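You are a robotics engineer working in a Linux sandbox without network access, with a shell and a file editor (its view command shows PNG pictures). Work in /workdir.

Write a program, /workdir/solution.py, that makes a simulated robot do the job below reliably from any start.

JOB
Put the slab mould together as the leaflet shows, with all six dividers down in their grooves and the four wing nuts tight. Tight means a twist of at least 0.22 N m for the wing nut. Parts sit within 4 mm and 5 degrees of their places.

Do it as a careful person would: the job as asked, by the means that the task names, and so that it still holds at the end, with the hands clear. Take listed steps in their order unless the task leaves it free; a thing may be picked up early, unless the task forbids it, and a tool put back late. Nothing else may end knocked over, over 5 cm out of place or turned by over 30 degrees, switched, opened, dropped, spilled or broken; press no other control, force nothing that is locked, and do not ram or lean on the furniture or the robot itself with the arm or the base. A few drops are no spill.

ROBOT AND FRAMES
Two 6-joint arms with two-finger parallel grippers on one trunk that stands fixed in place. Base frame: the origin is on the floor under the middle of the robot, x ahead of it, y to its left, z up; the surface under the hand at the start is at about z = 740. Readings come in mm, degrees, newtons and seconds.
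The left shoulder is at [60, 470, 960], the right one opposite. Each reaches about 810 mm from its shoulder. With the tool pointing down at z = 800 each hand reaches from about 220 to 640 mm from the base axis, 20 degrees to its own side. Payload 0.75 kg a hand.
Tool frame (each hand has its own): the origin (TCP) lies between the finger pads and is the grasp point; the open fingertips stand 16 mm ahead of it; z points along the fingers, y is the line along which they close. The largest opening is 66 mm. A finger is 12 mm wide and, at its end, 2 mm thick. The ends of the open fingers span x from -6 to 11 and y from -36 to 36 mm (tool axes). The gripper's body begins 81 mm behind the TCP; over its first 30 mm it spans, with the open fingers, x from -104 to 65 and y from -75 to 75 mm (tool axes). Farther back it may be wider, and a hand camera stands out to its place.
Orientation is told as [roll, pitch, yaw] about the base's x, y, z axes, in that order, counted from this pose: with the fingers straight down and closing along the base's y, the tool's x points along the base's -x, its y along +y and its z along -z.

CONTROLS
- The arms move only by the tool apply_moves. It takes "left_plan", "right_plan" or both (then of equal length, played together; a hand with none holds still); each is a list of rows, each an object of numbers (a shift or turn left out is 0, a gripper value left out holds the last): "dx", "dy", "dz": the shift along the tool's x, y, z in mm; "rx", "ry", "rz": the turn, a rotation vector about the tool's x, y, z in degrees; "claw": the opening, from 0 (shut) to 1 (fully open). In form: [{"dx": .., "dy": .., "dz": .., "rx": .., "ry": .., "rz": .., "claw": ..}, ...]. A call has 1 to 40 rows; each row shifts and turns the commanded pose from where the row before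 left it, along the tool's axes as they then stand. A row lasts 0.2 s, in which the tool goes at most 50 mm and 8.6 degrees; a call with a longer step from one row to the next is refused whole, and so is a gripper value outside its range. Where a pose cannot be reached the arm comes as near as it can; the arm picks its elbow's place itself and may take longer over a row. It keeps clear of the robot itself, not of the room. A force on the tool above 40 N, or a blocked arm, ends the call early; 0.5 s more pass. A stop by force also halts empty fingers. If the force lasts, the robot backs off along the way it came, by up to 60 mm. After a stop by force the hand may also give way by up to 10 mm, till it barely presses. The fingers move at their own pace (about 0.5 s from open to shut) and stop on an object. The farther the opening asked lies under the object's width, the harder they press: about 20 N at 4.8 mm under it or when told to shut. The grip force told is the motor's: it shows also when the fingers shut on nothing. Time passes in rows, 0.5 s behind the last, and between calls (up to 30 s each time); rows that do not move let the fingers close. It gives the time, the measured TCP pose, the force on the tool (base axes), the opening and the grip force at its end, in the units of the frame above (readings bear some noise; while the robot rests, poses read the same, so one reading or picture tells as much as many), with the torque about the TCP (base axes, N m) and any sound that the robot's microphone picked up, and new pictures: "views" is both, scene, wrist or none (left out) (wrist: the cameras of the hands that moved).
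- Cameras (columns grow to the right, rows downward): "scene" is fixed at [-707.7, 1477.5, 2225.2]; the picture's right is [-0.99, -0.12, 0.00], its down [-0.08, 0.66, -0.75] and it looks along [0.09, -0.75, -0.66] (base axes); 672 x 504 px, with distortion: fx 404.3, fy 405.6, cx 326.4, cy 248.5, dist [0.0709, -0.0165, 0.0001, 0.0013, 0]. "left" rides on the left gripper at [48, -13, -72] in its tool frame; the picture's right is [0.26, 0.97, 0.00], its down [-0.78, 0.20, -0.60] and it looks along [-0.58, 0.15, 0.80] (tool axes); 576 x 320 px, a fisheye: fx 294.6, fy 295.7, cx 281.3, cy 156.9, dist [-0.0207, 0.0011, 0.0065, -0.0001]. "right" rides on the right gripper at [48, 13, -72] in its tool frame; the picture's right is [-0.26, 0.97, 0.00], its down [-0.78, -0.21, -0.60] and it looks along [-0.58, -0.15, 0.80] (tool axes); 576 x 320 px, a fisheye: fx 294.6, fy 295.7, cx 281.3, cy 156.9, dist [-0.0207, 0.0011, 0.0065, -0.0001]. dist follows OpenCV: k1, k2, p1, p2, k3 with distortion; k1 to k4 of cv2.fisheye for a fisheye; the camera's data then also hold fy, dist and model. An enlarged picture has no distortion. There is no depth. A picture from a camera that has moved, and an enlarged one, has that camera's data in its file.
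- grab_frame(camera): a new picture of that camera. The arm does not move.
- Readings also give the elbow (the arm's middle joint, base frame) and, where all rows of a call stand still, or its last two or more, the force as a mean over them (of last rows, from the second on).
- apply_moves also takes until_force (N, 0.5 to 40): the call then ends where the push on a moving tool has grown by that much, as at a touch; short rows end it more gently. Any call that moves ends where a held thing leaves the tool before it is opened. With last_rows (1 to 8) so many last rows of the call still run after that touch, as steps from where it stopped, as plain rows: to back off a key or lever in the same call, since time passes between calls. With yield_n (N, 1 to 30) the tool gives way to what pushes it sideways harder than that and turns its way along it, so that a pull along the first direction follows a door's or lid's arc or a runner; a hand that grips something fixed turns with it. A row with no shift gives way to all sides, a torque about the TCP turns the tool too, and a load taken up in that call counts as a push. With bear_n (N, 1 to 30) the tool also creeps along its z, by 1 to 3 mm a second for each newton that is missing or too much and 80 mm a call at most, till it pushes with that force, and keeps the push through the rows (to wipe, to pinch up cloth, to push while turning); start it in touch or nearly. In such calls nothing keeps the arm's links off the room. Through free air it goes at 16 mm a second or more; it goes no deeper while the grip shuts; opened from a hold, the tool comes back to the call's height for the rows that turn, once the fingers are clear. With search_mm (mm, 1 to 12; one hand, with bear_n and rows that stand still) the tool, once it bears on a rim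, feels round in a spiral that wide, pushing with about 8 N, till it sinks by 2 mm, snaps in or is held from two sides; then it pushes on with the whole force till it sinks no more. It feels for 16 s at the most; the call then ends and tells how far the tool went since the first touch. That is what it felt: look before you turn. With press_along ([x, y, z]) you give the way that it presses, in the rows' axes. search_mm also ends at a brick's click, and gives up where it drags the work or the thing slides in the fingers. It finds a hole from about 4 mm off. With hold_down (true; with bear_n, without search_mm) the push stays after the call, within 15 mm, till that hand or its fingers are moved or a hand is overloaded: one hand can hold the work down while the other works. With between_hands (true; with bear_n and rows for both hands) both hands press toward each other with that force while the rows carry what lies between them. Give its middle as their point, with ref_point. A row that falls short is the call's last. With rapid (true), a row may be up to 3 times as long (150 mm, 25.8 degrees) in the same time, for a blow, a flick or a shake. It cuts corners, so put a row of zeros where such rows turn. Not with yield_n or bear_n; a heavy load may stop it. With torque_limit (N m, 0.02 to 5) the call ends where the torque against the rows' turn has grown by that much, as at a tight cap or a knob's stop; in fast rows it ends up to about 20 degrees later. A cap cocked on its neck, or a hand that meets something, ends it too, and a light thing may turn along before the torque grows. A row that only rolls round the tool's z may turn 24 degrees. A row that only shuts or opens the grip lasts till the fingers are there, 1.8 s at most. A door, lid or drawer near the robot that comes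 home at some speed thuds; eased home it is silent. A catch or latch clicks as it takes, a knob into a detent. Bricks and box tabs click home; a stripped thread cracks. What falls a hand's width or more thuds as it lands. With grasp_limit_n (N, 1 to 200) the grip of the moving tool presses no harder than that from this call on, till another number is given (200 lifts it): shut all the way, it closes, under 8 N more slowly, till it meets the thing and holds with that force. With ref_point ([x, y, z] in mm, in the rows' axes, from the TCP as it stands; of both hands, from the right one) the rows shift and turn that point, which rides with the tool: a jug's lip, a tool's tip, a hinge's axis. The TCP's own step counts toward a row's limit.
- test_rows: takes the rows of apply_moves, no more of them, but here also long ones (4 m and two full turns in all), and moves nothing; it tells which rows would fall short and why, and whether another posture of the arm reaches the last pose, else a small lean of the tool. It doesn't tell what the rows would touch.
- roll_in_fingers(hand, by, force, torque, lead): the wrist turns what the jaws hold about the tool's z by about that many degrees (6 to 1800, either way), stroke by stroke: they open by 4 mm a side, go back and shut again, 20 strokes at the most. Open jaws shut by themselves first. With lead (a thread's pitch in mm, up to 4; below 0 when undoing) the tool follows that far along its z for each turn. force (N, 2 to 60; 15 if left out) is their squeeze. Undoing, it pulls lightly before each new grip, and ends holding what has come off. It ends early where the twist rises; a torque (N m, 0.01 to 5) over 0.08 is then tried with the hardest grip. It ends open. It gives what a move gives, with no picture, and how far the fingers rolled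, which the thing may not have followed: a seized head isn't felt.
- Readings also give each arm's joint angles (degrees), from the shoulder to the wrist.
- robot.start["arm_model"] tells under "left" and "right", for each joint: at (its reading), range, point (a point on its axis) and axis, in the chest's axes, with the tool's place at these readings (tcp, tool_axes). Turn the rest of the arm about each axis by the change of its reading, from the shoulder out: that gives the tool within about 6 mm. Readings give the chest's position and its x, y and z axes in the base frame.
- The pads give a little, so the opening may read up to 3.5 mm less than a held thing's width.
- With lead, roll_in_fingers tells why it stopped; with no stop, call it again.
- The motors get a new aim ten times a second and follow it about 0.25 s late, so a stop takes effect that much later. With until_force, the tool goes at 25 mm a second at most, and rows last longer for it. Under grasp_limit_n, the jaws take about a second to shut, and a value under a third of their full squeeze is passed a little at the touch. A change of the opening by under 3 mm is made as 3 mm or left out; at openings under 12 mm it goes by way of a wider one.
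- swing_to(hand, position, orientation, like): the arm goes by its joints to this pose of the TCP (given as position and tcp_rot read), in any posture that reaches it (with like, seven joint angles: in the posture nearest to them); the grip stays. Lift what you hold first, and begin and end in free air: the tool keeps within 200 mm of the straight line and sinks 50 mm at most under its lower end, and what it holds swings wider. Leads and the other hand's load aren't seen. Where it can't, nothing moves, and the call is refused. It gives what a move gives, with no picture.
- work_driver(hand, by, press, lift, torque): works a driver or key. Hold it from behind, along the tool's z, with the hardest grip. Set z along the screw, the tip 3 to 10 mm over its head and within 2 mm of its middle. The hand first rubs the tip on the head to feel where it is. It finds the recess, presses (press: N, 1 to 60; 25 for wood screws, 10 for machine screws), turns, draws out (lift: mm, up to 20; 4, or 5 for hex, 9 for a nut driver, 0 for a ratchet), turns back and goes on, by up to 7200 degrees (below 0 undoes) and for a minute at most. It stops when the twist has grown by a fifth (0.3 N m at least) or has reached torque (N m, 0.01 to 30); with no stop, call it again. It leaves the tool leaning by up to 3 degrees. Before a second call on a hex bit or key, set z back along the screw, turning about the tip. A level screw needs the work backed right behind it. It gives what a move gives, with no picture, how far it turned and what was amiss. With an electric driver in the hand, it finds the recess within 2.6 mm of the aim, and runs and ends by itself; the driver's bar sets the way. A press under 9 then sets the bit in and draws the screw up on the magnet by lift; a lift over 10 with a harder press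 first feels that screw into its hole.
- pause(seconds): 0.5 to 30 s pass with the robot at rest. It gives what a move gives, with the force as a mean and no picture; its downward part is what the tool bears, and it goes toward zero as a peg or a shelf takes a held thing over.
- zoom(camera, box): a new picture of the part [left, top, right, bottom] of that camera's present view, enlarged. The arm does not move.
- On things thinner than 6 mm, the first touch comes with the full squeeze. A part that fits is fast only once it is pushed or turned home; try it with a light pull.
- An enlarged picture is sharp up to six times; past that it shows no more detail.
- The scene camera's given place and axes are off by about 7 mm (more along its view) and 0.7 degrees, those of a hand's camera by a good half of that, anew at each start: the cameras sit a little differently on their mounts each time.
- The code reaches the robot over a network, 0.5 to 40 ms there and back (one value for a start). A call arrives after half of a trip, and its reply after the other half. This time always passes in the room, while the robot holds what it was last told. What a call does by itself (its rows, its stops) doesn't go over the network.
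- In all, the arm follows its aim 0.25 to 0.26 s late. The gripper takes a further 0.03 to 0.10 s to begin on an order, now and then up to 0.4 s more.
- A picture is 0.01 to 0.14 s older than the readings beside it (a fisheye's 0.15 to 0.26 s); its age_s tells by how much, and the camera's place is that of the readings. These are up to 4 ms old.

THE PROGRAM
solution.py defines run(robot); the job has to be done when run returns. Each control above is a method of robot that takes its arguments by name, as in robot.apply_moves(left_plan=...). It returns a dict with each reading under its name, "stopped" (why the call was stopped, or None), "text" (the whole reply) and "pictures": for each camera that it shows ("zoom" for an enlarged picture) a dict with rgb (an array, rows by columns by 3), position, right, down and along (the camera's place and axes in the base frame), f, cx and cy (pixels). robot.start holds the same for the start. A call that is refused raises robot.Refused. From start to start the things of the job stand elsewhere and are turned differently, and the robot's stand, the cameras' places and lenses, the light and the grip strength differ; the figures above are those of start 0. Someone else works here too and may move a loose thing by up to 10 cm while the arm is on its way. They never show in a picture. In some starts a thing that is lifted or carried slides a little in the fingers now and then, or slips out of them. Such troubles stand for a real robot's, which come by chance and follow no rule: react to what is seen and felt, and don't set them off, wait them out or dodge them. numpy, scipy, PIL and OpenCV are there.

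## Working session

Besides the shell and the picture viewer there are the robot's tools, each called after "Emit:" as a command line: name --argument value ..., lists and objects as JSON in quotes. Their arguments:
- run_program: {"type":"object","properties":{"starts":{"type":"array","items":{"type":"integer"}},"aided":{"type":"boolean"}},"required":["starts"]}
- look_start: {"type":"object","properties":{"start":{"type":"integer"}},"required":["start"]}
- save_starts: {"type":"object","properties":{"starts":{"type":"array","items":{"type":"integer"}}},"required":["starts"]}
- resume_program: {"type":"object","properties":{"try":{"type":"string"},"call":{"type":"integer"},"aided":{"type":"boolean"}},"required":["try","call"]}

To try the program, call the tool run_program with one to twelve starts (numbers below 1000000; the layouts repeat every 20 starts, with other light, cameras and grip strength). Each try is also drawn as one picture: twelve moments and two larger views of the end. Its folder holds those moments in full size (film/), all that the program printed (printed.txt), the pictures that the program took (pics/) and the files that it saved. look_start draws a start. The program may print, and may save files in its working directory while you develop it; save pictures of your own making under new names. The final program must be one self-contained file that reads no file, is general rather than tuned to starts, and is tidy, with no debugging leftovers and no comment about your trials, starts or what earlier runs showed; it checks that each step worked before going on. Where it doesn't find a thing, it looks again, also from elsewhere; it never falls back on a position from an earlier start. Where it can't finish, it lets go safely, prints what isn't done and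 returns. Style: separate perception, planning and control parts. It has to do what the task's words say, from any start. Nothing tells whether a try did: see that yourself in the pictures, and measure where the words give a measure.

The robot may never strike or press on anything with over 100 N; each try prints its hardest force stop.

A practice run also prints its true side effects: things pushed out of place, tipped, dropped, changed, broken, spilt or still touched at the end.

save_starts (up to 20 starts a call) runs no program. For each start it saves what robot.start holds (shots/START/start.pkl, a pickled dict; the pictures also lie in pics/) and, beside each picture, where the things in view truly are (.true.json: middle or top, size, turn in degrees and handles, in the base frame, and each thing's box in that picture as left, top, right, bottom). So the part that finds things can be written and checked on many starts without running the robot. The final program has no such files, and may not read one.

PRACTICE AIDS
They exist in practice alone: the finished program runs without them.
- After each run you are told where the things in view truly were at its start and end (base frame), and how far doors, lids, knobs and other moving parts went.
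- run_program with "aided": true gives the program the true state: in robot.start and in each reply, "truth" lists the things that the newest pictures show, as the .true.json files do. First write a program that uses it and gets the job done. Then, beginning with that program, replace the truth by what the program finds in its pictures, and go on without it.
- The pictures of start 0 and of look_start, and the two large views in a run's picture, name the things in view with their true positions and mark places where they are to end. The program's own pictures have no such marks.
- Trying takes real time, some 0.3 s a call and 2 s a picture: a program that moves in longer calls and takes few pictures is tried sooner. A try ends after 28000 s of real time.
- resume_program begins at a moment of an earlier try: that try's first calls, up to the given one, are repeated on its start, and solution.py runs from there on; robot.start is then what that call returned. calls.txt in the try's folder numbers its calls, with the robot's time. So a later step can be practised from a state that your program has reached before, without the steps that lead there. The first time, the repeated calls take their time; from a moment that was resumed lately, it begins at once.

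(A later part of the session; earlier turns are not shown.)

```bash
cd /workdir; wc -l src/*.py; ls dev; ls runs | tail -20
```

```text
   126 src/a_common.py
   233 src/b_shapes.py
    97 src/c_arm.py
   182 src/d_belief.py
   224 src/e_vision.py
   123 src/f_find.py
   125 src/g_nuts.py
   122 src/h_plates.py
   137 src/k_plan.py
   222 src/l_grips.py
    95 src/l_haul.py
   146 src/l_nuts.py
   165 src/m_drive.py
   154 src/n_hands.py
    44 src/p_haul.py
   210 src/q_plates.py
   251 src/r_nuts.py
   290 src/z_job.py
  2946 total
base0.py
build.py
cal1.py
dbg.py
e1.py
geo.py
geo2.py
harness.py
layouts.pkl
lib.py
logs.py
map.py
mont.py
n0.py
n1.py
n2.py
n3.py
n4.py
nutplan.py
slides.py
top.py
x0.py
x1.py
x2.py
x3.py
x4.py
013_start17
013_start18
013_start19
014_start0
015_start0
016_start0
017_start0
018_start0
019_start0
020_start0
021_start0
022_start0
023_start3
024_start3
025_start1
025_start2
025_start3
025_start4
025_start5
025_start6
```

```bash
cd /workdir; cat src/a_common.py src/b_shapes.py
```

```text
"""Assemble the slab mould with two arms.

The file has five parts: geometry (poses, meshes, the arms), perception (a joint
estimate of the things and of the arms' errors, fed by edges in the pictures),
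planning (grips, reach, clearance), control (moves and skills) and the job.
Lengths are in mm and angles in degrees throughout.
"""
import copy
import itertools

import cv2
import numpy as np
from scipy import ndimage
from scipy.spatial.transform import Rotation

# ----------------------------------------------------------------------------
# Geometry: poses
# ----------------------------------------------------------------------------

HANDS = ("left", "right")
OTHER = {"left": "right", "right": "left"}
RAD = np.pi / 180
UP = np.array([0.0, 0.0, 1.0])


def shift(x=0.0, y=0.0, z=0.0):
    T = np.eye(4)
    T[:3, 3] = x, y, z
    return T


def _turn(i, j, angle):
    T = np.eye(4)
    T[i, i] = T[j, j] = np.cos(angle * RAD)
    T[j, i] = np.sin(angle * RAD)
    T[i, j] = -T[j, i]
    return T


def rot_x(angle):
    return _turn(1, 2, angle)


def rot_y(angle):
    return _turn(2, 0, angle)


def rot_z(angle):
    return _turn(0, 1, angle)


def inv(T):
    out = np.eye(4)
    out[:3, :3] = T[:3, :3].T
    out[:3, 3] = -T[:3, :3].T @ T[:3, 3]
    return out


def to_pose(v):
    """The pose for a shift and a rotation vector."""
    T = shift(*v[:3])
    T[:3, :3] = cv2.Rodrigues(np.asarray(v[3:], float) * RAD)[0]
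    return T


def to_vector(T):
    return np.r_[T[:3, 3], Rotation.from_matrix(T[:3, :3]).as_rotvec(degrees=True)]


def apply(T, points):
    return np.asarray(points, float) @ T[:3, :3].T + T[:3, 3]


def blend(A, B, share):
    """The pose that lies this share of the way from A to B."""
    return A @ to_pose(to_vector(inv(A) @ B) * share)


def turn_about(point, vector):
    """The rotation by a rotation vector about a point."""
    return shift(*point) @ to_pose(np.r_[0, 0, 0, vector]) @ shift(*-np.asarray(point))


def adjoint(T):
    """Maps a small motion in the frame T to a twist about the world's origin."""
    R, t = T[:3, :3], T[:3, 3]
    A = np.zeros((6, 6))
    A[:3, :3] = R
    A[:3, 3:] = np.cross(t, R.T).T * RAD
    A[3:, 3:] = R * RAD
    return A


def norm(v):
    return np.linalg.norm(v, axis=-1)


def unit(v):
    v = np.asarray(v, float)
    return v / (norm(v)[..., None] + 1e-12)


def wrap(angle, period=360.0):
    return (angle + period / 2) % period - period / 2


def yaw_of(T):
    return np.arctan2(T[1, 0], T[0, 0]) / RAD


def bearing(start, end):
    return np.arctan2(end[1] - start[1], end[0] - start[0]) / RAD


def angle_between(a, b):
    return np.arccos(np.clip(unit(a) @ unit(b), -1, 1)) / RAD


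def tilt_of(T):
    return angle_between(T[:3, 2], UP)


def planar(x, y, z, yaw):
    return shift(x, y, z) @ rot_z(yaw)


# ----------------------------------------------------------------------------
# Geometry: the things as meshes
# ----------------------------------------------------------------------------

TABLE_Z = 740.0
BASE_SIZE = (320.0, 226.0, 18.0)
STUD_U, STUD_V, STUD_TOP = 139.0, 95.0, 80.0
HEIGHT = 50.0
MOULD_TOP = BASE_SIZE[2] + HEIGHT
HOLDER_FLOOR = 10.0
END_U = 119.0
LONG_V = 29.0
SHORT_U = (-69.0, -23.0, 23.0, 69.0)
GROOVE_DEPTH, END_GROOVE, GROOVE = 6.0, 13.5, 5.5
SLOT, SLOT_DEPTH, LEAD_IN, CORNER = 5.8, 25.7, 2.0, 2.0
LENGTH = {"side": 304.0, "end": 179.0, "long": 235.0, "short": 179.0}
THICKNESS = {"side": 20.0, "end": 12.0, "long": 4.0, "short": 4.0}
LOOSE = (*LENGTH, "nut")
HUB_RADIUS, HUB_HEIGHT, BORE_RADIUS, WING_THICKNESS, WING_SPAN = 8.5, 12.0, 3.25, 5.7, 40.0
WING = [(6.0, 2.6), (13.8, 4.4), (19.8, 12.0), (19.8, 20.2), (18.8, 22.7), (16.5, 23.8), (12.2, 23.8), (10.0, 22.6),
        (6.0, 12.0)]
NUT_MIDDLE = np.array([0.0, 0.0, 12.0])
TIP_Z = 15.5
MAX_GAP = 66.0

# Colour of an upward face, and how much darker (in log brightness) an upright one is.
MATERIALS = {
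    "table": ((135, 148, 150), 0.0),
    "base": ((238, 208, 135), 0.6),
    "holder": ((205, 172, 102), 0.45),
    "side": ((250, 218, 135), 0.7),
    "sink": ((200, 170, 95), 0.0),
    "end": ((188, 138, 92), 0.6),
    "long": ((245, 243, 238), 0.45),
    "short": ((120, 165, 198), 0.65),
    "steel": ((150, 140, 118), 0.0),
    "nut": ((58, 60, 63), 0.0),
    "bore": ((22, 20, 18), 0.0),
    "robot": ((38, 36, 34), 0.0),
}


def tones(rgb, floor=12.0):
    """Log brightness, red against green and blue against both."""
    r, g, b = np.moveaxis(np.log(np.asarray(rgb, np.float32) + np.float32(floor)), -1, 0)
    return np.stack([0.3 * r + 0.55 * g + 0.15 * b, r - g, b - (r + g) / 2], -1)


def triangulate(ring):
    """Ear clipping of a flat ring of points."""
    normal = np.cross(ring, np.roll(ring, -1, 0)).sum(0)
    left, out = list(range(len(ring))), []
    while len(left) > 2:
        for k in range(len(left)):
            ear = [left[k - 1], left[k], left[(k + 1) % len(left)]]
            a, b, c = ring[ear]
            rest = ring[[i for i in left if i not in ear]]
            sides = [np.cross(q - p, rest - p) @ normal > -1e-6 for p, q in ((a, b), (b, c), (c, a))]
            if np.cross(b - a, c - b) @ normal > 1e-6 and not np.all(sides, 0).any():
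                out.append(ear)
                left.pop(k)
                break
        else:
            break
    return out


class Mesh:
    """Triangles that hide and collide, and edges that are looked for in pictures."""

    def __init__(self):
        self.tris, self.tri_look, self.edges, self.solids = [], [], [], []

    def loft(self, low, high, material, blur=0.05, solid=True):
        """Add the solid between two rings. blur: how ill-defined its edges are (None: not sought)."""
        low, high = np.array(low, float), np.array(high, float)
        if np.cross(low, np.roll(low, -1, 0)).sum(0) @ (high - low).mean(0) < 0:
            low, high = low[::-1], high[::-1]
        low2, high2 = np.roll(low, -1, 0), np.roll(high, -1, 0)
        wall = unit(np.cross(high2 - low, high - low2))
        cap = unit(np.cross(low, low2).sum(0))
        ears = np.array(triangulate(low))
        tris = [*np.stack([low, low2, high2], 1), *np.stack([low, high2, high], 1),
                *high[ears], *low[ears[:, ::-1]]]
        colour, shade = MATERIALS[material]
        self.tris += tris
        self.tri_look += [np.r_[tones(colour), shade]] * len(tris)
        if blur is not None:
            for i in range(len(low)):
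                self.edges += [(low[i], low2[i], wall[i], -cap, blur), (high[i], high2[i], wall[i], cap, blur),
                               (low[i], high[i], wall[i], wall[i - 1], blur)]
        if solid:
            both = np.r_[low, high]
            self.solids.append((both.min(0), both.max(0)))
        return self

    def upright(self, outline, z0, z1, material, **how):
        return self.loft([(x, y, z0) for x, y in outline], [(x, y, z1) for x, y in outline], material, **how)

    def plate(self, outline, thickness, material, **how):
        return self.loft([(x, -thickness / 2, z) for x, z in outline],
                         [(x, thickness / 2, z) for x, z in outline], material, **how)

    def box(self, xs, ys, zs, material, **how):
        return self.upright(rectangle(xs, ys), *zs, material, **how)

    def done(self):
        self.tris, self.tri_look = np.array(self.tris), np.array(self.tri_look)
        self.normals = unit(np.cross(self.tris[:, 1] - self.tris[:, 0], self.tris[:, 2] - self.tris[:, 0]))
        corners = self.tris.reshape(-1, 3)
        self.low, self.high = corners.min(0), corners.max(0)
        self.centre, self.radius = (self.low + self.high) / 2, norm(self.high - self.low) / 2
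        self.solids = np.array(self.solids)
        rows = [np.zeros((0, 15))]
        for index, (a, b, n0, n1, blur) in enumerate(self.edges):
            count = max(1, int(norm(b - a) / 1.2))
            share = (np.arange(count)[:, None] + 0.5) / count
            rows.append(np.c_[a + share * (b - a), np.tile(np.r_[(b - a) / count, n0, n1, blur, index], (count, 1)),
                              np.arange(count) - count // 2])
        self.samples = np.concatenate(rows)
        return self


def rectangle(xs, ys):
    return [(xs[0], ys[0]), (xs[1], ys[0]), (xs[1], ys[1]), (xs[0], ys[1])]


def circle(x, y, radius, count=20):
    angles = (np.arange(count) + 0.5) * 2 * np.pi / count
    return np.c_[x + radius * np.cos(angles), y + radius * np.sin(angles)]


def wall_mesh(kind, grooves):
    """A wall along x that stands on z = 0, with its grooves (place, width) towards +y."""
    a, b = LENGTH[kind] / 2, THICKNESS[kind] / 2
    outline = [(a, b), (a, -b), (-a, -b), (-a, b)]
    for x, width in sorted(grooves):
        outline += [(x - width / 2, b), (x - width / 2, b - GROOVE_DEPTH),
                    (x + width / 2, b - GROOVE_DEPTH), (x + width / 2, b)]
    mesh = Mesh().upright(outline, 0, HEIGHT, kind)
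    if kind == "side":
        for x in (-STUD_U, STUD_U):
            mesh.upright(circle(x, 0, 5.6), HEIGHT - 0.5, HEIGHT + 0.01, "sink", blur=0.1, solid=False)
    return mesh.done()


def divider_mesh(kind, slots, open_at_top):
    a = LENGTH[kind] / 2
    outline = [(a - CORNER, 0), (a, CORNER), (a, HEIGHT - CORNER), (a - CORNER, HEIGHT), (CORNER - a, HEIGHT),
               (-a, HEIGHT - CORNER), (-a, CORNER), (CORNER - a, 0)]
    for x in sorted(slots):
        w = SLOT / 2
        outline += [(x - w - LEAD_IN, 0), (x - w, 1.5 * LEAD_IN), (x - w, SLOT_DEPTH),
                    (x + w, SLOT_DEPTH), (x + w, 1.5 * LEAD_IN), (x + w + LEAD_IN, 0)]
    if open_at_top:
        outline = [(x, HEIGHT - z) for x, z in outline]
    return Mesh().plate(outline, THICKNESS[kind], kind).done()


STUDS = [(u * STUD_U, v * STUD_V) for u in (-1, 1) for v in (-1, 1)]


def base_mesh():
    a, b, top = BASE_SIZE[0] / 2, BASE_SIZE[1] / 2, BASE_SIZE[2]
    mesh = Mesh().box((-a, a), (-b, b), (0, top), "base", blur=0.2)
    for u, v in STUDS:
        mesh.upright(circle(u, v, 3.0, 12), top, STUD_TOP - 1.0, "steel", blur=0.15)
    return mesh.done()


def holder_mesh(size, slots, ribs):
    """A floor with ribs across it that leave a gap for each part."""
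    a, b = size[0] / 2, size[1] / 2
    mesh = Mesh().box((-a, a), (-b, b), (0, HOLDER_FLOOR), "holder", blur=0.25)
    bounds = sorted([-b, b] + [y + sign * (THICKNESS[kind] / 2 + 1) for kind, _, y in slots for sign in (-1, 1)])
    for x, ys in itertools.product(ribs, zip(bounds[::2], bounds[1::2])):
        mesh.box((x - 7, x + 7), ys, (HOLDER_FLOOR, 24.0), "holder", blur=None)
    return mesh.done()


def nut_mesh():
    mesh = Mesh().upright(circle(0, 0, HUB_RADIUS), 0, HUB_HEIGHT, "nut", blur=0.1)
    mesh.upright(circle(0, 0, BORE_RADIUS, 16), -0.01, HUB_HEIGHT + 0.01, "bore", blur=0.1, solid=False)
    for sign in (-1, 1):
        mesh.plate([(sign * x, z) for x, z in WING], WING_THICKNESS, "nut", blur=0.25)
    return mesh.done()


# Sections of a finger: tool z, x from and to, inner and outer face from the half opening.
FINGER = [(TIP_Z, -1.9, 7.8, 0.0, 1.3), (-27.5, -17.0, 16.9, 4.2, 19.6), (-58.0, -28.0, 33.0, 6.5, 26.0)]
# Boxes of the gripper's rail, body, bracket and camera.
PALM = [((-24, 28), (-76, 76), (-102, -76)), ((-26, 30), (-26, 26), (-215, -102)),
        ((-106, -26), (-26, 26), (-145, -92)), ((28, 67), (-34, 34), (-111, -65))]


def finger_mesh(sign):
    rings = [[(x, sign * y, z) for x, y in rectangle((x0, x1), (y0, y1))] for z, x0, x1, y0, y1 in FINGER]
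    return Mesh().loft(rings[0], rings[1], "robot", blur=0.1).loft(rings[1], rings[2], "robot", blur=None).done()


def palm_mesh():
    mesh = Mesh()
    for xs, ys, zs in PALM:
        mesh.box(xs, ys, zs, "robot", blur=None)
    return mesh.done()


def build_meshes():
    return {
        "base": base_mesh(),
        "side": wall_mesh("side", [(-END_U, END_GROOVE), (END_U, END_GROOVE)] + [(u, GROOVE) for u in SHORT_U]),
        "end": wall_mesh("end", [(-LONG_V, GROOVE), (LONG_V, GROOVE)]),
        "long": divider_mesh("long", SHORT_U, True),
        "short": divider_mesh("short", (-LONG_V, LONG_V), False),
        "nut": nut_mesh(),
        "wall holder": holder_mesh(WALL_HOLDER, WALL_SLOTS, (-5, 115)),
        "divider holder": holder_mesh(DIVIDER_HOLDER, DIVIDER_SLOTS, (-48, 48)),
        "finger+": finger_mesh(1),
        "finger-": finger_mesh(-1),
        "palm": palm_mesh(),
    }


# The holders' frames have x along the parts that stand in them. Slots: kind and place.
WALL_HOLDER, DIVIDER_HOLDER = (310.0, 190.0), (245.0, 236.0)
WALL_SLOTS = [("end", 55.0, -70.0), ("end", 55.0, -26.0), ("side", 0.0, 20.0), ("side", 0.0, 70.0)]
DIVIDER_SLOTS = [(kind, 0.0, y) for kind, y in zip(["long"] * 2 + ["short"] * 4, range(100, -101, -40))]

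SLOTS = {"base": [], "wall holder": WALL_SLOTS, "divider holder": DIVIDER_SLOTS}

MESHES = build_meshes()
```

```bash
cd /workdir; cat src/z_job.py
```

```text
# ----------------------------------------------------------------------------
# The job
# ----------------------------------------------------------------------------

SEARCH_SPOTS = [(470, 430), (460, -200), (480, 130), (450, -30), (470, 290), (450, -400), (470, 600), (600, 130)]
HOLDERS = ("wall holder", "divider holder")
ATTEMPTS = 6
NUTS = [f"nut #{k}" for k in range(len(STUDS))]


class Job:
    def __init__(self, robot):
        self.belief = Belief(robot.start)
        self.hands = Hands(robot, self.belief)
        self.filled, self.fastened, self.done = {}, {}, []

    def search(self, kind):
        """Find the base or a holder: where it was last, else all over the table."""
        belief, hands = self.belief, self.hands
        spots = SEARCH_SPOTS
        if kind in belief.bodies:
            spots = [belief.pose(kind)[:2, 3]] + sorted(spots, key=lambda spot: norm(belief.pose(kind)[:2, 3] - spot))
            belief.forget(kind)
        others = [belief.pose(name)[:2, 3] for name in SLOTS if name in belief.visible()]
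        for spot in spots:
            if any(norm(other - spot) < 120 for other in others):
                continue
            for _ in range(3):
                point = np.array([*spot, TABLE_Z])
                fit = find_board(belief, hands.view_of(hands.nearer(point), point, 470), kind)
                if fit is None:
                    break
                found = fit.belief.pose(kind)[:2, 3]
                if norm(found - spot) < 75:
                    fit.commit()
                    belief.adopt(fit.belief)
                    return
                spot = found
        raise Trouble(f"the {kind} can't be found")

    def survey(self):
        """Find the things and the table's edge, and learn the arms' errors by looking from many postures.

        Till the base has tied the two arms together, each heeds only its own holder: a divider is easily
        taken for its neighbour.
        """
        belief, hands, fronts = self.belief, self.hands, []
        hands.park(*HANDS)
        for kind in HOLDERS:
            if kind not in belief.visible():
                self.search(kind)
        for hand in HANDS:
            holder = min(HOLDERS, key=lambda name: norm(belief.pose(name)[:3, 3] - belief.arms[hand].shoulder))
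            point = belief.pose(holder)[:3, 3] - (50, 0, 0)
            for how in ((380,), (290, -75, (16, 8, 0, -8)), (290, 75, (-12, -4, 4, 12))):
                hands.see(hands.view_of(hand, point, *how), only=holder)
            hands.park(hand)
        if "base" not in belief.visible():
            self.search("base")
        base = belief.pose("base")[:3, 3]
        for hand, only in ((hands.nearer(base), "base"), (OTHER[hands.nearer(base)], "base"), *zip(HANDS, [None] * 2)):
            point = base - (60, 0, 0) if only else (300, 0.43 * belief.arms[hand].shoulder[1], TABLE_Z)
            view = hands.view_of(hand, point, 400)
            hands.see(view, only=only)
            fronts.append(table_front(belief, view))
            hands.park(hand)
        belief.front = np.median(fronts)
        belief.back = apply(belief.pose("base"), MESHES["base"].tris.reshape(-1, 3))[:, 0].max() + 15

    def place_base(self):
        """Bring the base to where the hands reach all four studs from straight above."""
        for stage in range(6):
            path = plan_haul(self.belief, 6 + 3 * stage)
            if path is None:
                return
            path, grips = plan_stage(self.belief, path)
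            if path is None:
                raise Trouble("no two studs of the base are within reach")
            haul(self.hands, path, grips)

    def search_plate(self, name):
        """Find a wall or a divider that has fallen or been moved."""
        belief, hands, kind, clues = self.belief, self.hands, self.belief.bodies[name].kind, []
        last = np.r_[middle_of(belief, name)[:2], TABLE_Z + 20]
        for offset in ((0, 0, 0), (-100, 0, 0), (0, 130, 0), (0, -130, 0)):
            for how in ((-65, SLANT), (65, SLANT), (0, STEEP)):
                view = hands.view_of(hands.nearer(last + offset), last + offset, 390, *how)
                hands.see(view)
                clues.append(Clues(belief, view, kind))
            fit = find_plate(belief, view, name, clues, standing_places(belief, kind))
            if fit is not None:
                fit.commit()
                belief.adopt(fit.belief)
                if inspect_plate(hands, name):
                    return
                belief.forget(name)
        raise Trouble(f"the {name} can't be found")

    def spare_plates(self, kind):
        """The parts of a kind that are not in a seat yet; lost ones are searched for first."""
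        names = [name for name, body in self.belief.bodies.items()
                 if body.kind == kind and name not in self.filled.values()]
        for name in names:
            if not self.belief.bodies[name].known:
                self.search_plate(name)
        return names

    def fetch_plate(self, names, seat):
        """Take one of these parts for a seat; one that has fallen goes first."""
        fallen = [name for name in names if self.belief.bodies[name].parent not in HOLDERS]
        plan = fallen and plan_fetch(self.belief, fallen, seat) or plan_fetch(self.belief, names, seat)
        if plan is None:
            raise Trouble(f"no hand can take the {names[0]}")
        take_plate(self.hands, *plan)

    def hand_over(self, name, seat):
        belief, kind = self.belief, self.belief.bodies[name].kind
        hold = (0, belief.carrier(name), inv(belief.bodies[name].local))
        *_, grip, meeting = plan_pass(belief, kind, [hold], seating_holds(belief, Room(belief), kind, seat))
        if grip is None:
            raise Trouble(f"the {name} can't be handed over")
        pass_plate(self.hands, name, grip, meeting)

    def fill(self, seat):
        """Put a wall or a divider into its seat."""
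        belief = self.belief

        def place():
            return seat_pose(belief, seat, self.filled)

        for _ in range(4):
            names = self.spare_plates(SEATS[seat][0])
            name = next((name for name in names if belief.carrier(name) or is_seated(belief, name, place())), None)
            if name is None:
                self.fetch_plate(names, place())
            elif belief.carrier(name) is None:
                belief.attach(name, "base")
                self.filled[seat] = name
                return
            elif (turn := seating_turn(belief, name, place())) is None:
                self.hand_over(name, place())
            else:
                seating = Seating(self.hands, name, lambda: place() @ turn)
                seating.insert()
                seating.release()
                self.filled[seat] = name
                return
        raise Trouble("no grip serves to seat the part")

    def loose_nuts(self):
        return [name for name in nuts_of(self.belief) if name not in self.fastened.values()]

    def search_nuts(self, wanted, places=None):
        """Look over the wall holder, then further and further around it, till so many loose nuts are known."""
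        belief, hands = self.belief, self.hands
        holder = belief.pose("wall holder")
        around = np.array([(x, y, TABLE_Z) for x in (300, 480) for y in range(-400, 701, 180)])
        lost = [middle_of(belief, name) for name in NUTS if name in belief.bodies and not belief.bodies[name].known]
        points = [*(np.r_[point[:2], TABLE_Z] for point in lost),
                  *apply(holder, [(-100, -45, 0), (40, -90, 0), (20, 90, 0)]),
                  *sorted(around, key=lambda point: norm(point - holder[:3, 3]))]
        for point, swerve in itertools.product(points[:places], (0, 60)):
            if len(self.loose_nuts()) >= wanted:
                return
            hand = hands.nearer(point)
            view = hands.view_of(hand, point, 320, swerve)
            hands.see(view)
            for spot in nut_candidates(belief, view, point)[:6]:
                names = [name for name in NUTS if name not in belief.visible()]
                if names and not behind_known_nut(belief, view, spot):
                    spot_nut(hands, hand, names[0], spot)

    def fallen_nuts(self):
        return [name for name in self.loose_nuts() if tilt_of(self.belief.pose(name)) > 45]

    def right_nut(self, name):
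        """Stand a fallen nut up on a holder, or lay it there so that this can be done next. False if it can't be had."""
        belief, hands = self.belief, self.hands
        inspect_nut(hands, name)
        if name not in self.fallen_nuts():
            return True
        cost, hold, grip, hand = cheapest((*plan_nut_grip(belief, name, hand), hand) for hand in HANDS)
        if cost == np.inf:
            return False
        spots = free_spots(belief, hand, name)
        place = plan_release(belief, hand, name, hold, grip, spots)[1]
        take_nut(hands, hand, name, hold, grip)
        _, place = cheapest([plan_release(belief, hand, name, hold, inv(belief.bodies[name].local), spots),
                             (1e6, place @ grip @ belief.bodies[name].local)])
        set_nut_down(hands, hand, name, lambda: place)
        return True

    def gather_nuts(self):
        """Find the nuts, and take those that have rolled off the holder out of the base's way."""
        self.search_nuts(len(NUTS), 3)
        for name in self.fallen_nuts():
            _, y, z = apply(inv(self.belief.pose("wall holder")), middle_of(self.belief, name))
            if z < HOLDER_FLOOR + 6 and y < -0.3 * WALL_HOLDER[1]:
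                self.right_nut(name)

    def stand_nuts_up(self):
        self.search_nuts(len(NUTS))
        for _ in range(4):
            for name in self.fallen_nuts():
                self.right_nut(name)

    def fetch_nut(self, hand):
        """Get a nut into a hand by its hub, righting it and passing it on as needed."""
        belief, hands = self.belief, self.hands
        for _ in range(8):
            self.search_nuts(1)
            upright = [name for name in self.loose_nuts() if name not in self.fallen_nuts()]
            cost, taker, name, grip = cheapest(
                [(cost + 40 * (taker != hand), taker, name, grip) for name, taker in itertools.product(upright, HANDS)
                 for cost, _, grip in [plan_nut_grip(belief, name, taker)]] + [(np.inf, None, None, None)])
            if cost == np.inf:
                if not any(self.right_nut(name) for name in self.fallen_nuts()):
                    raise Trouble("no further nut can be found and reached")
                continue
            take_nut(hands, taker, name, "hub", grip)
            if taker == hand:
                return
            stage = plan_staging(belief, name)
            if stage is None:
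                raise Trouble("no place to pass a nut on")
            heading = bearing(belief.arms[taker].shoulder, stage[:3, 3])
            local = inv(belief.pose("base")) @ stage @ rot_z(180 * (abs(wrap(yaw_of(stage) - heading)) > 90))
            set_nut_down(hands, taker, name, lambda: belief.pose("base") @ local)
        raise Trouble("no nut could be made ready")

    def fasten(self, stud):
        """Screw a nut down on a stud."""
        hands, hand = self.hands, screwing_hand(self.belief, stud)
        if stud not in self.fastened:
            self.fetch_nut(hand)
            name = hands.load_of(hand)
            Screwing(hands, hand, name, stud).start()
            self.fastened[stud] = name
        Screwing(hands, hand, self.fastened[stud], stud).run_down()

    def lay_nuts_aside(self):
        """Put down a nut that a hand is left with."""
        belief = self.belief
        for hand in HANDS:
            name = self.hands.load_of(hand)
            if name in NUTS:
                spot, grip = free_spots(belief, hand, name)[0][1], inv(belief.bodies[name].local)
                T = tool_pose((0, 0, 0), bearing(belief.arms[hand].shoulder, spot)) @ inv(grip)
                T = shift(*spot - (*T[:2, 3], apply(T, NUT_POINTS)[:, 2].min())) @ T
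                set_nut_down(self.hands, hand, name, lambda: T)

    def recover(self, trouble):
        """After a step that failed: get the hands out, and find what has been moved."""
        for hand in HANDS:
            self.hands.retreat(hand)
        if isinstance(trouble, Moved) and trouble.name in SLOTS:
            self.search(trouble.name)
        self.lay_nuts_aside()

    def steps(self):
        return ([("the survey", self.survey, ()), ("gathering the nuts", self.gather_nuts, ()),
                 ("placing the base", self.place_base, ())]
                + [(seat, self.fill, (seat,)) for seat in SEATS] + [("standing the nuts up", self.stand_nuts_up, ())]
                + [(f"nut {k + 1}", self.fasten, (STUDS[index],)) for k, index in enumerate((0, 3, 1, 2))]
                + [("clearing the hands", self.hands.park, HANDS)])

    def attempt(self, label, step, arguments):
        """Do a step, recovering from troubles and trying again. True if it is done."""
        trouble = None
        for _ in range(ATTEMPTS):
            try:
                if trouble is not None:
                    self.recover(trouble)
                step(*arguments)
                return True
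            except Trouble as new:
                trouble = new
                print(f"{label}: {trouble}")
        return False

    def work(self):
        for label, step, arguments in self.steps():
            if label not in self.done:
                if not self.attempt(label, step, arguments):
                    return
                self.done.append(label)


def run(robot):
    Job(robot).work()
```

```bash
cd /workdir; cat src/c_arm.py src/d_belief.py
```

```text
# ----------------------------------------------------------------------------
# Geometry: the arms
# ----------------------------------------------------------------------------

TOOL_DOWN = rot_y(180)
COMPLIANCE = 1 / (np.array([75.0, 480.0, 400.0, 40.0, 90.0, 11.0]) * RAD)


def read_pose(reply, hand):
    roll, pitch, yaw = reply[hand + "_tcp_rot"]
    return shift(*reply[hand + "_position"]) @ rot_z(yaw) @ rot_y(pitch) @ rot_x(roll) @ TOOL_DOWN


def tool_pose(point, heading, lean=0.0):
    """The tool with its camera looking along a heading, the fingers leaning that way by lean."""
    return shift(*point) @ rot_z(heading) @ rot_y(-lean) @ TOOL_DOWN


class Arm:
    """Waist, shoulder and elbow, then a spherical wrist."""

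    def __init__(self, start, hand):
        model = start["arm_model"][hand]
        points = np.array(model["point"]) + np.round(start["chest position"])
        self.shoulder = points[1]
        self.mirror = np.sign(model["axis"][0][2])
        upper = points[3] - points[1]
        self.upper, self.fore = norm(upper), norm(points[5] - points[3])
        self.tool = norm(np.subtract(model["tcp"], model["point"][5]))
        heading = rot_z(self.mirror * model["at"][0])[:3, 0]
        self.crook = np.arctan2(upper @ heading, upper[2]) / RAD - model["at"][1]
        self.low, self.high = np.delete(np.array(model["range"]), 2, 0).T
        self.reach = self.upper + self.fore
        self.hand = hand

    def read(self, reply):
        """The joint readings, refined by the finer reading of the tool's pose."""
        q = np.delete(np.array(reply[self.hand + "_joint angles"], float), 2)
        T = self.forward(q)
        J = np.linalg.solve(adjoint(T), self.twists(q))
        miss = to_vector(inv(T) @ read_pose(reply, self.hand))
        return q + np.linalg.solve(J.T @ J + 0.02 * np.eye(6), J.T @ miss)

    def frames(self, q):
        """The frame behind each joint, and the tool's."""
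        waist = shift(*self.shoulder) @ rot_z(self.mirror * q[0])
        upper = waist @ rot_y(q[1] + self.crook)
        fore = upper @ shift(z=self.upper) @ rot_y(q[2] - self.crook)
        roll = fore @ shift(z=self.fore) @ rot_z(self.mirror * q[3])
        wrist = roll @ rot_y(q[4])
        return waist, upper, fore, roll, wrist, wrist @ rot_z(self.mirror * q[5]) @ shift(z=self.tool)

    def forward(self, q):
        return self.frames(q)[-1]

    def twists(self, q):
        """The tool's twist about the world's origin for a degree of each joint."""
        frames = np.array(self.frames(q))
        axes = np.array([T[:3, 1] if k in (1, 2, 4) else self.mirror * T[:3, 2] for k, T in enumerate(frames)])
        return np.r_[np.cross(frames[:, :3, 3], axes).T, axes.T] * RAD

    def stretch(self, T):
        """How far the wrist is from the shoulder."""
        return norm(T[:3, 3] - self.tool * T[:3, 2] - self.shoulder)

    def inverse(self, T):
        """Joint angles with the elbow up and the wrist bent down; None beyond reach."""
        w = T[:3, 3] - self.tool * T[:3, 2] - self.shoulder
        cosine = (w @ w - self.upper ** 2 - self.fore ** 2) / (2 * self.upper * self.fore)
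        if abs(cosine) >= 1:
            return None
        bend = np.arccos(cosine)
        heading = np.arctan2(w[1], w[0]) / RAD
        lean = (np.arctan2(np.hypot(w[0], w[1]), w[2])
                - np.arctan2(self.fore * np.sin(bend), self.upper + self.fore * cosine)) / RAD
        M = (rot_z(heading) @ rot_y(lean + bend / RAD))[:3, :3].T @ T[:3, :3]
        return np.array([self.mirror * heading, lean - self.crook, bend / RAD + self.crook,
                         self.mirror * np.arctan2(M[1, 2], M[0, 2]) / RAD, np.arccos(np.clip(M[2, 2], -1, 1)) / RAD,
                         self.mirror * np.arctan2(M[2, 1], -M[2, 0]) / RAD])

    def yielding(self, q, force):
        """How far the joints give way when the tool exerts this force."""
        if force is None:
            return np.zeros(6)
        wrench = np.r_[force, np.cross(self.forward(q)[:3, 3], force)]
        return COMPLIANCE * (wrench @ self.twists(q)) / RAD / 1000

    def load(self, q):
        """Gravity's moment on each joint, for a unit weight at each of three places along the arm."""
        frames = self.frames(q)
        places = [frames[2][:3, 3], frames[3][:3, 3], apply(frames[5], (-10, 0, -110))]
        twists = self.twists(q) / RAD
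        moments = np.array([-(twists[:3].T + np.cross(twists[3:].T, p))[:, 2] for p in places]) / 300
        moments[0, 2:] = 0
        return moments


# ----------------------------------------------------------------------------
# Perception: what is believed about the things and the arms' errors
# ----------------------------------------------------------------------------

OFFSET_SPREAD = np.array([1.5, 1.5, 1.5, 3.0, 2.5, 3.0])
SAG_MEAN = np.zeros(4)
SAG_SPREAD = np.array([1.0, 1.0, 1.5, 1.5])
SLACK_SPREAD = np.array([0.3, 0.3, 0.3, 0.5, 0.5, 0.5])
MOUNT_SPREAD = (3.0, 3.0, 3.0, 0.4, 0.4, 0.4)


class Body:
    """A thing, its pose in its parent's frame (a body, a hand or None) and its rows in the state."""

    def __init__(self, kind, rows):
        self.kind, self.rows = kind, rows
        self.mesh = MESHES.get(kind)
        self.parent, self.local, self.known = None, np.eye(4), False


class Belief:
    """One Gaussian over the arms' joint errors, the cameras' mounts and all poses."""

    def __init__(self, start):
        self.arms = {hand: Arm(start, hand) for hand in HANDS}
        self.mean, self.cov = np.zeros(0), np.zeros((0, 0))
        self.bodies, self.rows, self.joints, self.gap = {}, {}, {}, {}
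        self.front, self.back = 200.0, 1000.0
        for hand in HANDS:
            self.rows[hand] = self._grow(np.r_[OFFSET_SPREAD, SAG_SPREAD, SLACK_SPREAD])
            self.mean[self.rows[hand][6:10]] = SAG_MEAN
            self.joints[hand] = self.arms[hand].read(start)
            mount = inv(read_pose(start, hand)) @ camera_pose(start["pictures"][hand])
            self.put(hand + " camera", "camera", hand, mount, MOUNT_SPREAD)
            self.put(hand + " palm", "palm", hand, np.eye(4), np.zeros(6))
        self.follow(start)

    def _grow(self, spread):
        rows = len(self.mean) + np.arange(len(spread))
        self.mean = np.r_[self.mean, np.zeros(len(spread))]
        self.cov = np.pad(self.cov, (0, len(spread)))
        self.cov[rows, rows] = np.square(spread)
        return rows

    def put(self, name, kind, parent, local, spread):
        """Start a body's estimate afresh."""
        if name not in self.bodies:
            self.bodies[name] = Body(kind, self._grow(np.zeros(6)))
        body = self.bodies[name]
        body.parent, body.local, body.known = parent, local, True
        self.cov[body.rows, :] = self.cov[:, body.rows] = 0
        self.cov[body.rows, body.rows] = np.square(spread)

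    def put_as_seen(self, name, kind, T, camera, spread):
        """Start the estimate of a thing on a level surface that shares the error of the camera that saw it."""
        self.put(name, kind, None, T, np.zeros(6))
        eye, twist = self.frame(camera)
        ray = (T - eye)[:3, 3]
        moved = twist[:3] + np.cross(twist[3:].T, T[:3, 3]).T
        moved -= np.outer(ray, moved[2] / ray[2])
        change = np.eye(len(self.mean))
        change[self.bodies[name].rows] = np.r_[T[:3, :3].T @ moved, np.outer(T[2, :3], twist[5] / RAD)]
        self.cov = change @ self.cov @ change.T
        self.loosen(name, spread)

    def loosen(self, name, spread, about=(0, 0, 0)):
        """Allow for an unseen motion of the body, in its own axes, that turns it about one of its points."""
        rows = self.bodies[name].rows
        root = np.linalg.solve(adjoint(np.eye(4)), adjoint(shift(*about))) * spread
        self.cov[np.ix_(rows, rows)] += root @ root.T

    def forget(self, name):
        """Count a body as lost; its pose stays the last one known."""
        self.attach(name, None)
        self.bodies[name].known = False

    def children(self, name):
        return [other for other, body in self.bodies.items() if body.parent == name and body.known]

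    def copy(self):
        """A belief of its own, to try an idea on."""
        twin = copy.copy(self)
        twin.mean, twin.cov, twin.joints, twin.gap = self.mean.copy(), self.cov.copy(), {**self.joints}, {**self.gap}
        twin.bodies = {name: copy.copy(body) for name, body in self.bodies.items()}
        return twin

    def adopt(self, twin):
        vars(self).update(vars(twin))

    def attach(self, name, parent):
        """Let the body ride with another parent from now on, where it is."""
        body = self.bodies[name]
        T, twist = self.frame(name)
        above, above_twist = self.frame(parent)
        change = np.eye(len(self.mean))
        change[body.rows] = np.linalg.solve(adjoint(T), twist - above_twist)
        self.cov = change @ self.cov @ change.T
        body.parent, body.local = parent, inv(above) @ T

    def follow(self, reply):
        """Take new readings: a joint that has moved has a new share of slack."""
        for hand in HANDS:
            q = self.arms[hand].read(reply)
            keep = np.exp(-np.abs(q - self.joints[hand]) / 6.0 - 0.002)
            rows = self.rows[hand][10:]
            self.mean[rows] *= keep
            self.cov[rows, :] *= keep[:, None]
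            self.cov[:, rows] *= keep
            self.cov[rows, rows] += (1 - keep ** 2) * SLACK_SPREAD ** 2
            self.joints[hand], self.gap[hand] = q, reply[hand + "_finger_gap"]
            for sign, kind in ((1, "finger+"), (-1, "finger-")):
                self.put(f"{hand} {kind}", kind, hand, shift(y=sign * self.gap[hand] / 2), (0, 0.1, 0, 0, 0, 0))

    def error_terms(self, hand, q):
        """How the joints' true angles depart from the readings q, per unit of the arm's rows."""
        load = self.arms[hand].load(q)
        sag = np.zeros((6, 4))
        sag[1:5] = np.diag([0.4 * load[0, 1] + 0.3 * load[1, 1] + 0.5 * load[2, 1],
                            0.4 * load[1, 2] + 0.6 * load[2, 2], 3 * load[2, 3], 3 * load[2, 4]])
        return np.c_[np.eye(6), sag, np.eye(6)]

    def true_joints(self, hand, q):
        return q + self.error_terms(hand, q) @ self.mean[self.rows[hand]]

    def readings_for(self, hand, T):
        """What the joints read when the tool truly has this pose; None beyond reach."""
        true = q = self.arms[hand].inverse(T)
        if true is not None:
            q = 2 * true - self.true_joints(hand, true)
        return q

    def frame(self, name, step=None):
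        """World pose of a body or hand, and its twist per unit of each state; step: a trial change."""
        twist = np.zeros((6, len(self.mean)))
        if name is None:
            return np.eye(4), twist
        if name in HANDS:
            rows, q = self.rows[name], self.joints[name]
            terms = self.error_terms(name, q)
            q = q + terms @ (self.mean[rows] + (0 if step is None else step[rows]))
            twist[:, rows] = self.arms[name].twists(q) @ terms
            return self.arms[name].forward(q), twist
        body = self.bodies[name]
        above, twist = self.frame(body.parent, step)
        T = above @ body.local
        if step is not None:
            T = T @ to_pose(step[body.rows])
        twist[:, body.rows] += adjoint(T)
        return T, twist

    def pose(self, name):
        if name is None:
            return np.eye(4)
        if name in HANDS:
            return self.arms[name].forward(self.true_joints(name, self.joints[name]))
        return self.pose(self.bodies[name].parent) @ self.bodies[name].local

    def doubt(self, name, other=None):
        """Standard deviations of a body's pose against another's, in its own axes."""
        T, twist = self.frame(name)
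        J = np.linalg.solve(adjoint(T), twist - self.frame(other)[1])
        return np.sqrt(np.maximum(np.diag(J @ self.cov @ J.T), 0))

    def commit(self, step, cov):
        self.mean += step
        self.cov = (cov + cov.T) / 2
        for body in self.bodies.values():
            body.local = body.local @ to_pose(step[body.rows])
            self.mean[body.rows] = 0

    def carrier(self, name):
        """The hand that a body rides with, if any."""
        while name is not None and name not in HANDS:
            name = self.bodies[name].parent
        return name

    def visible(self):
        """The bodies with a mesh whose place is known."""
        return [name for name, body in self.bodies.items() if body.known and body.mesh is not None
                and (body.parent not in self.bodies or self.bodies[body.parent].known)]
```

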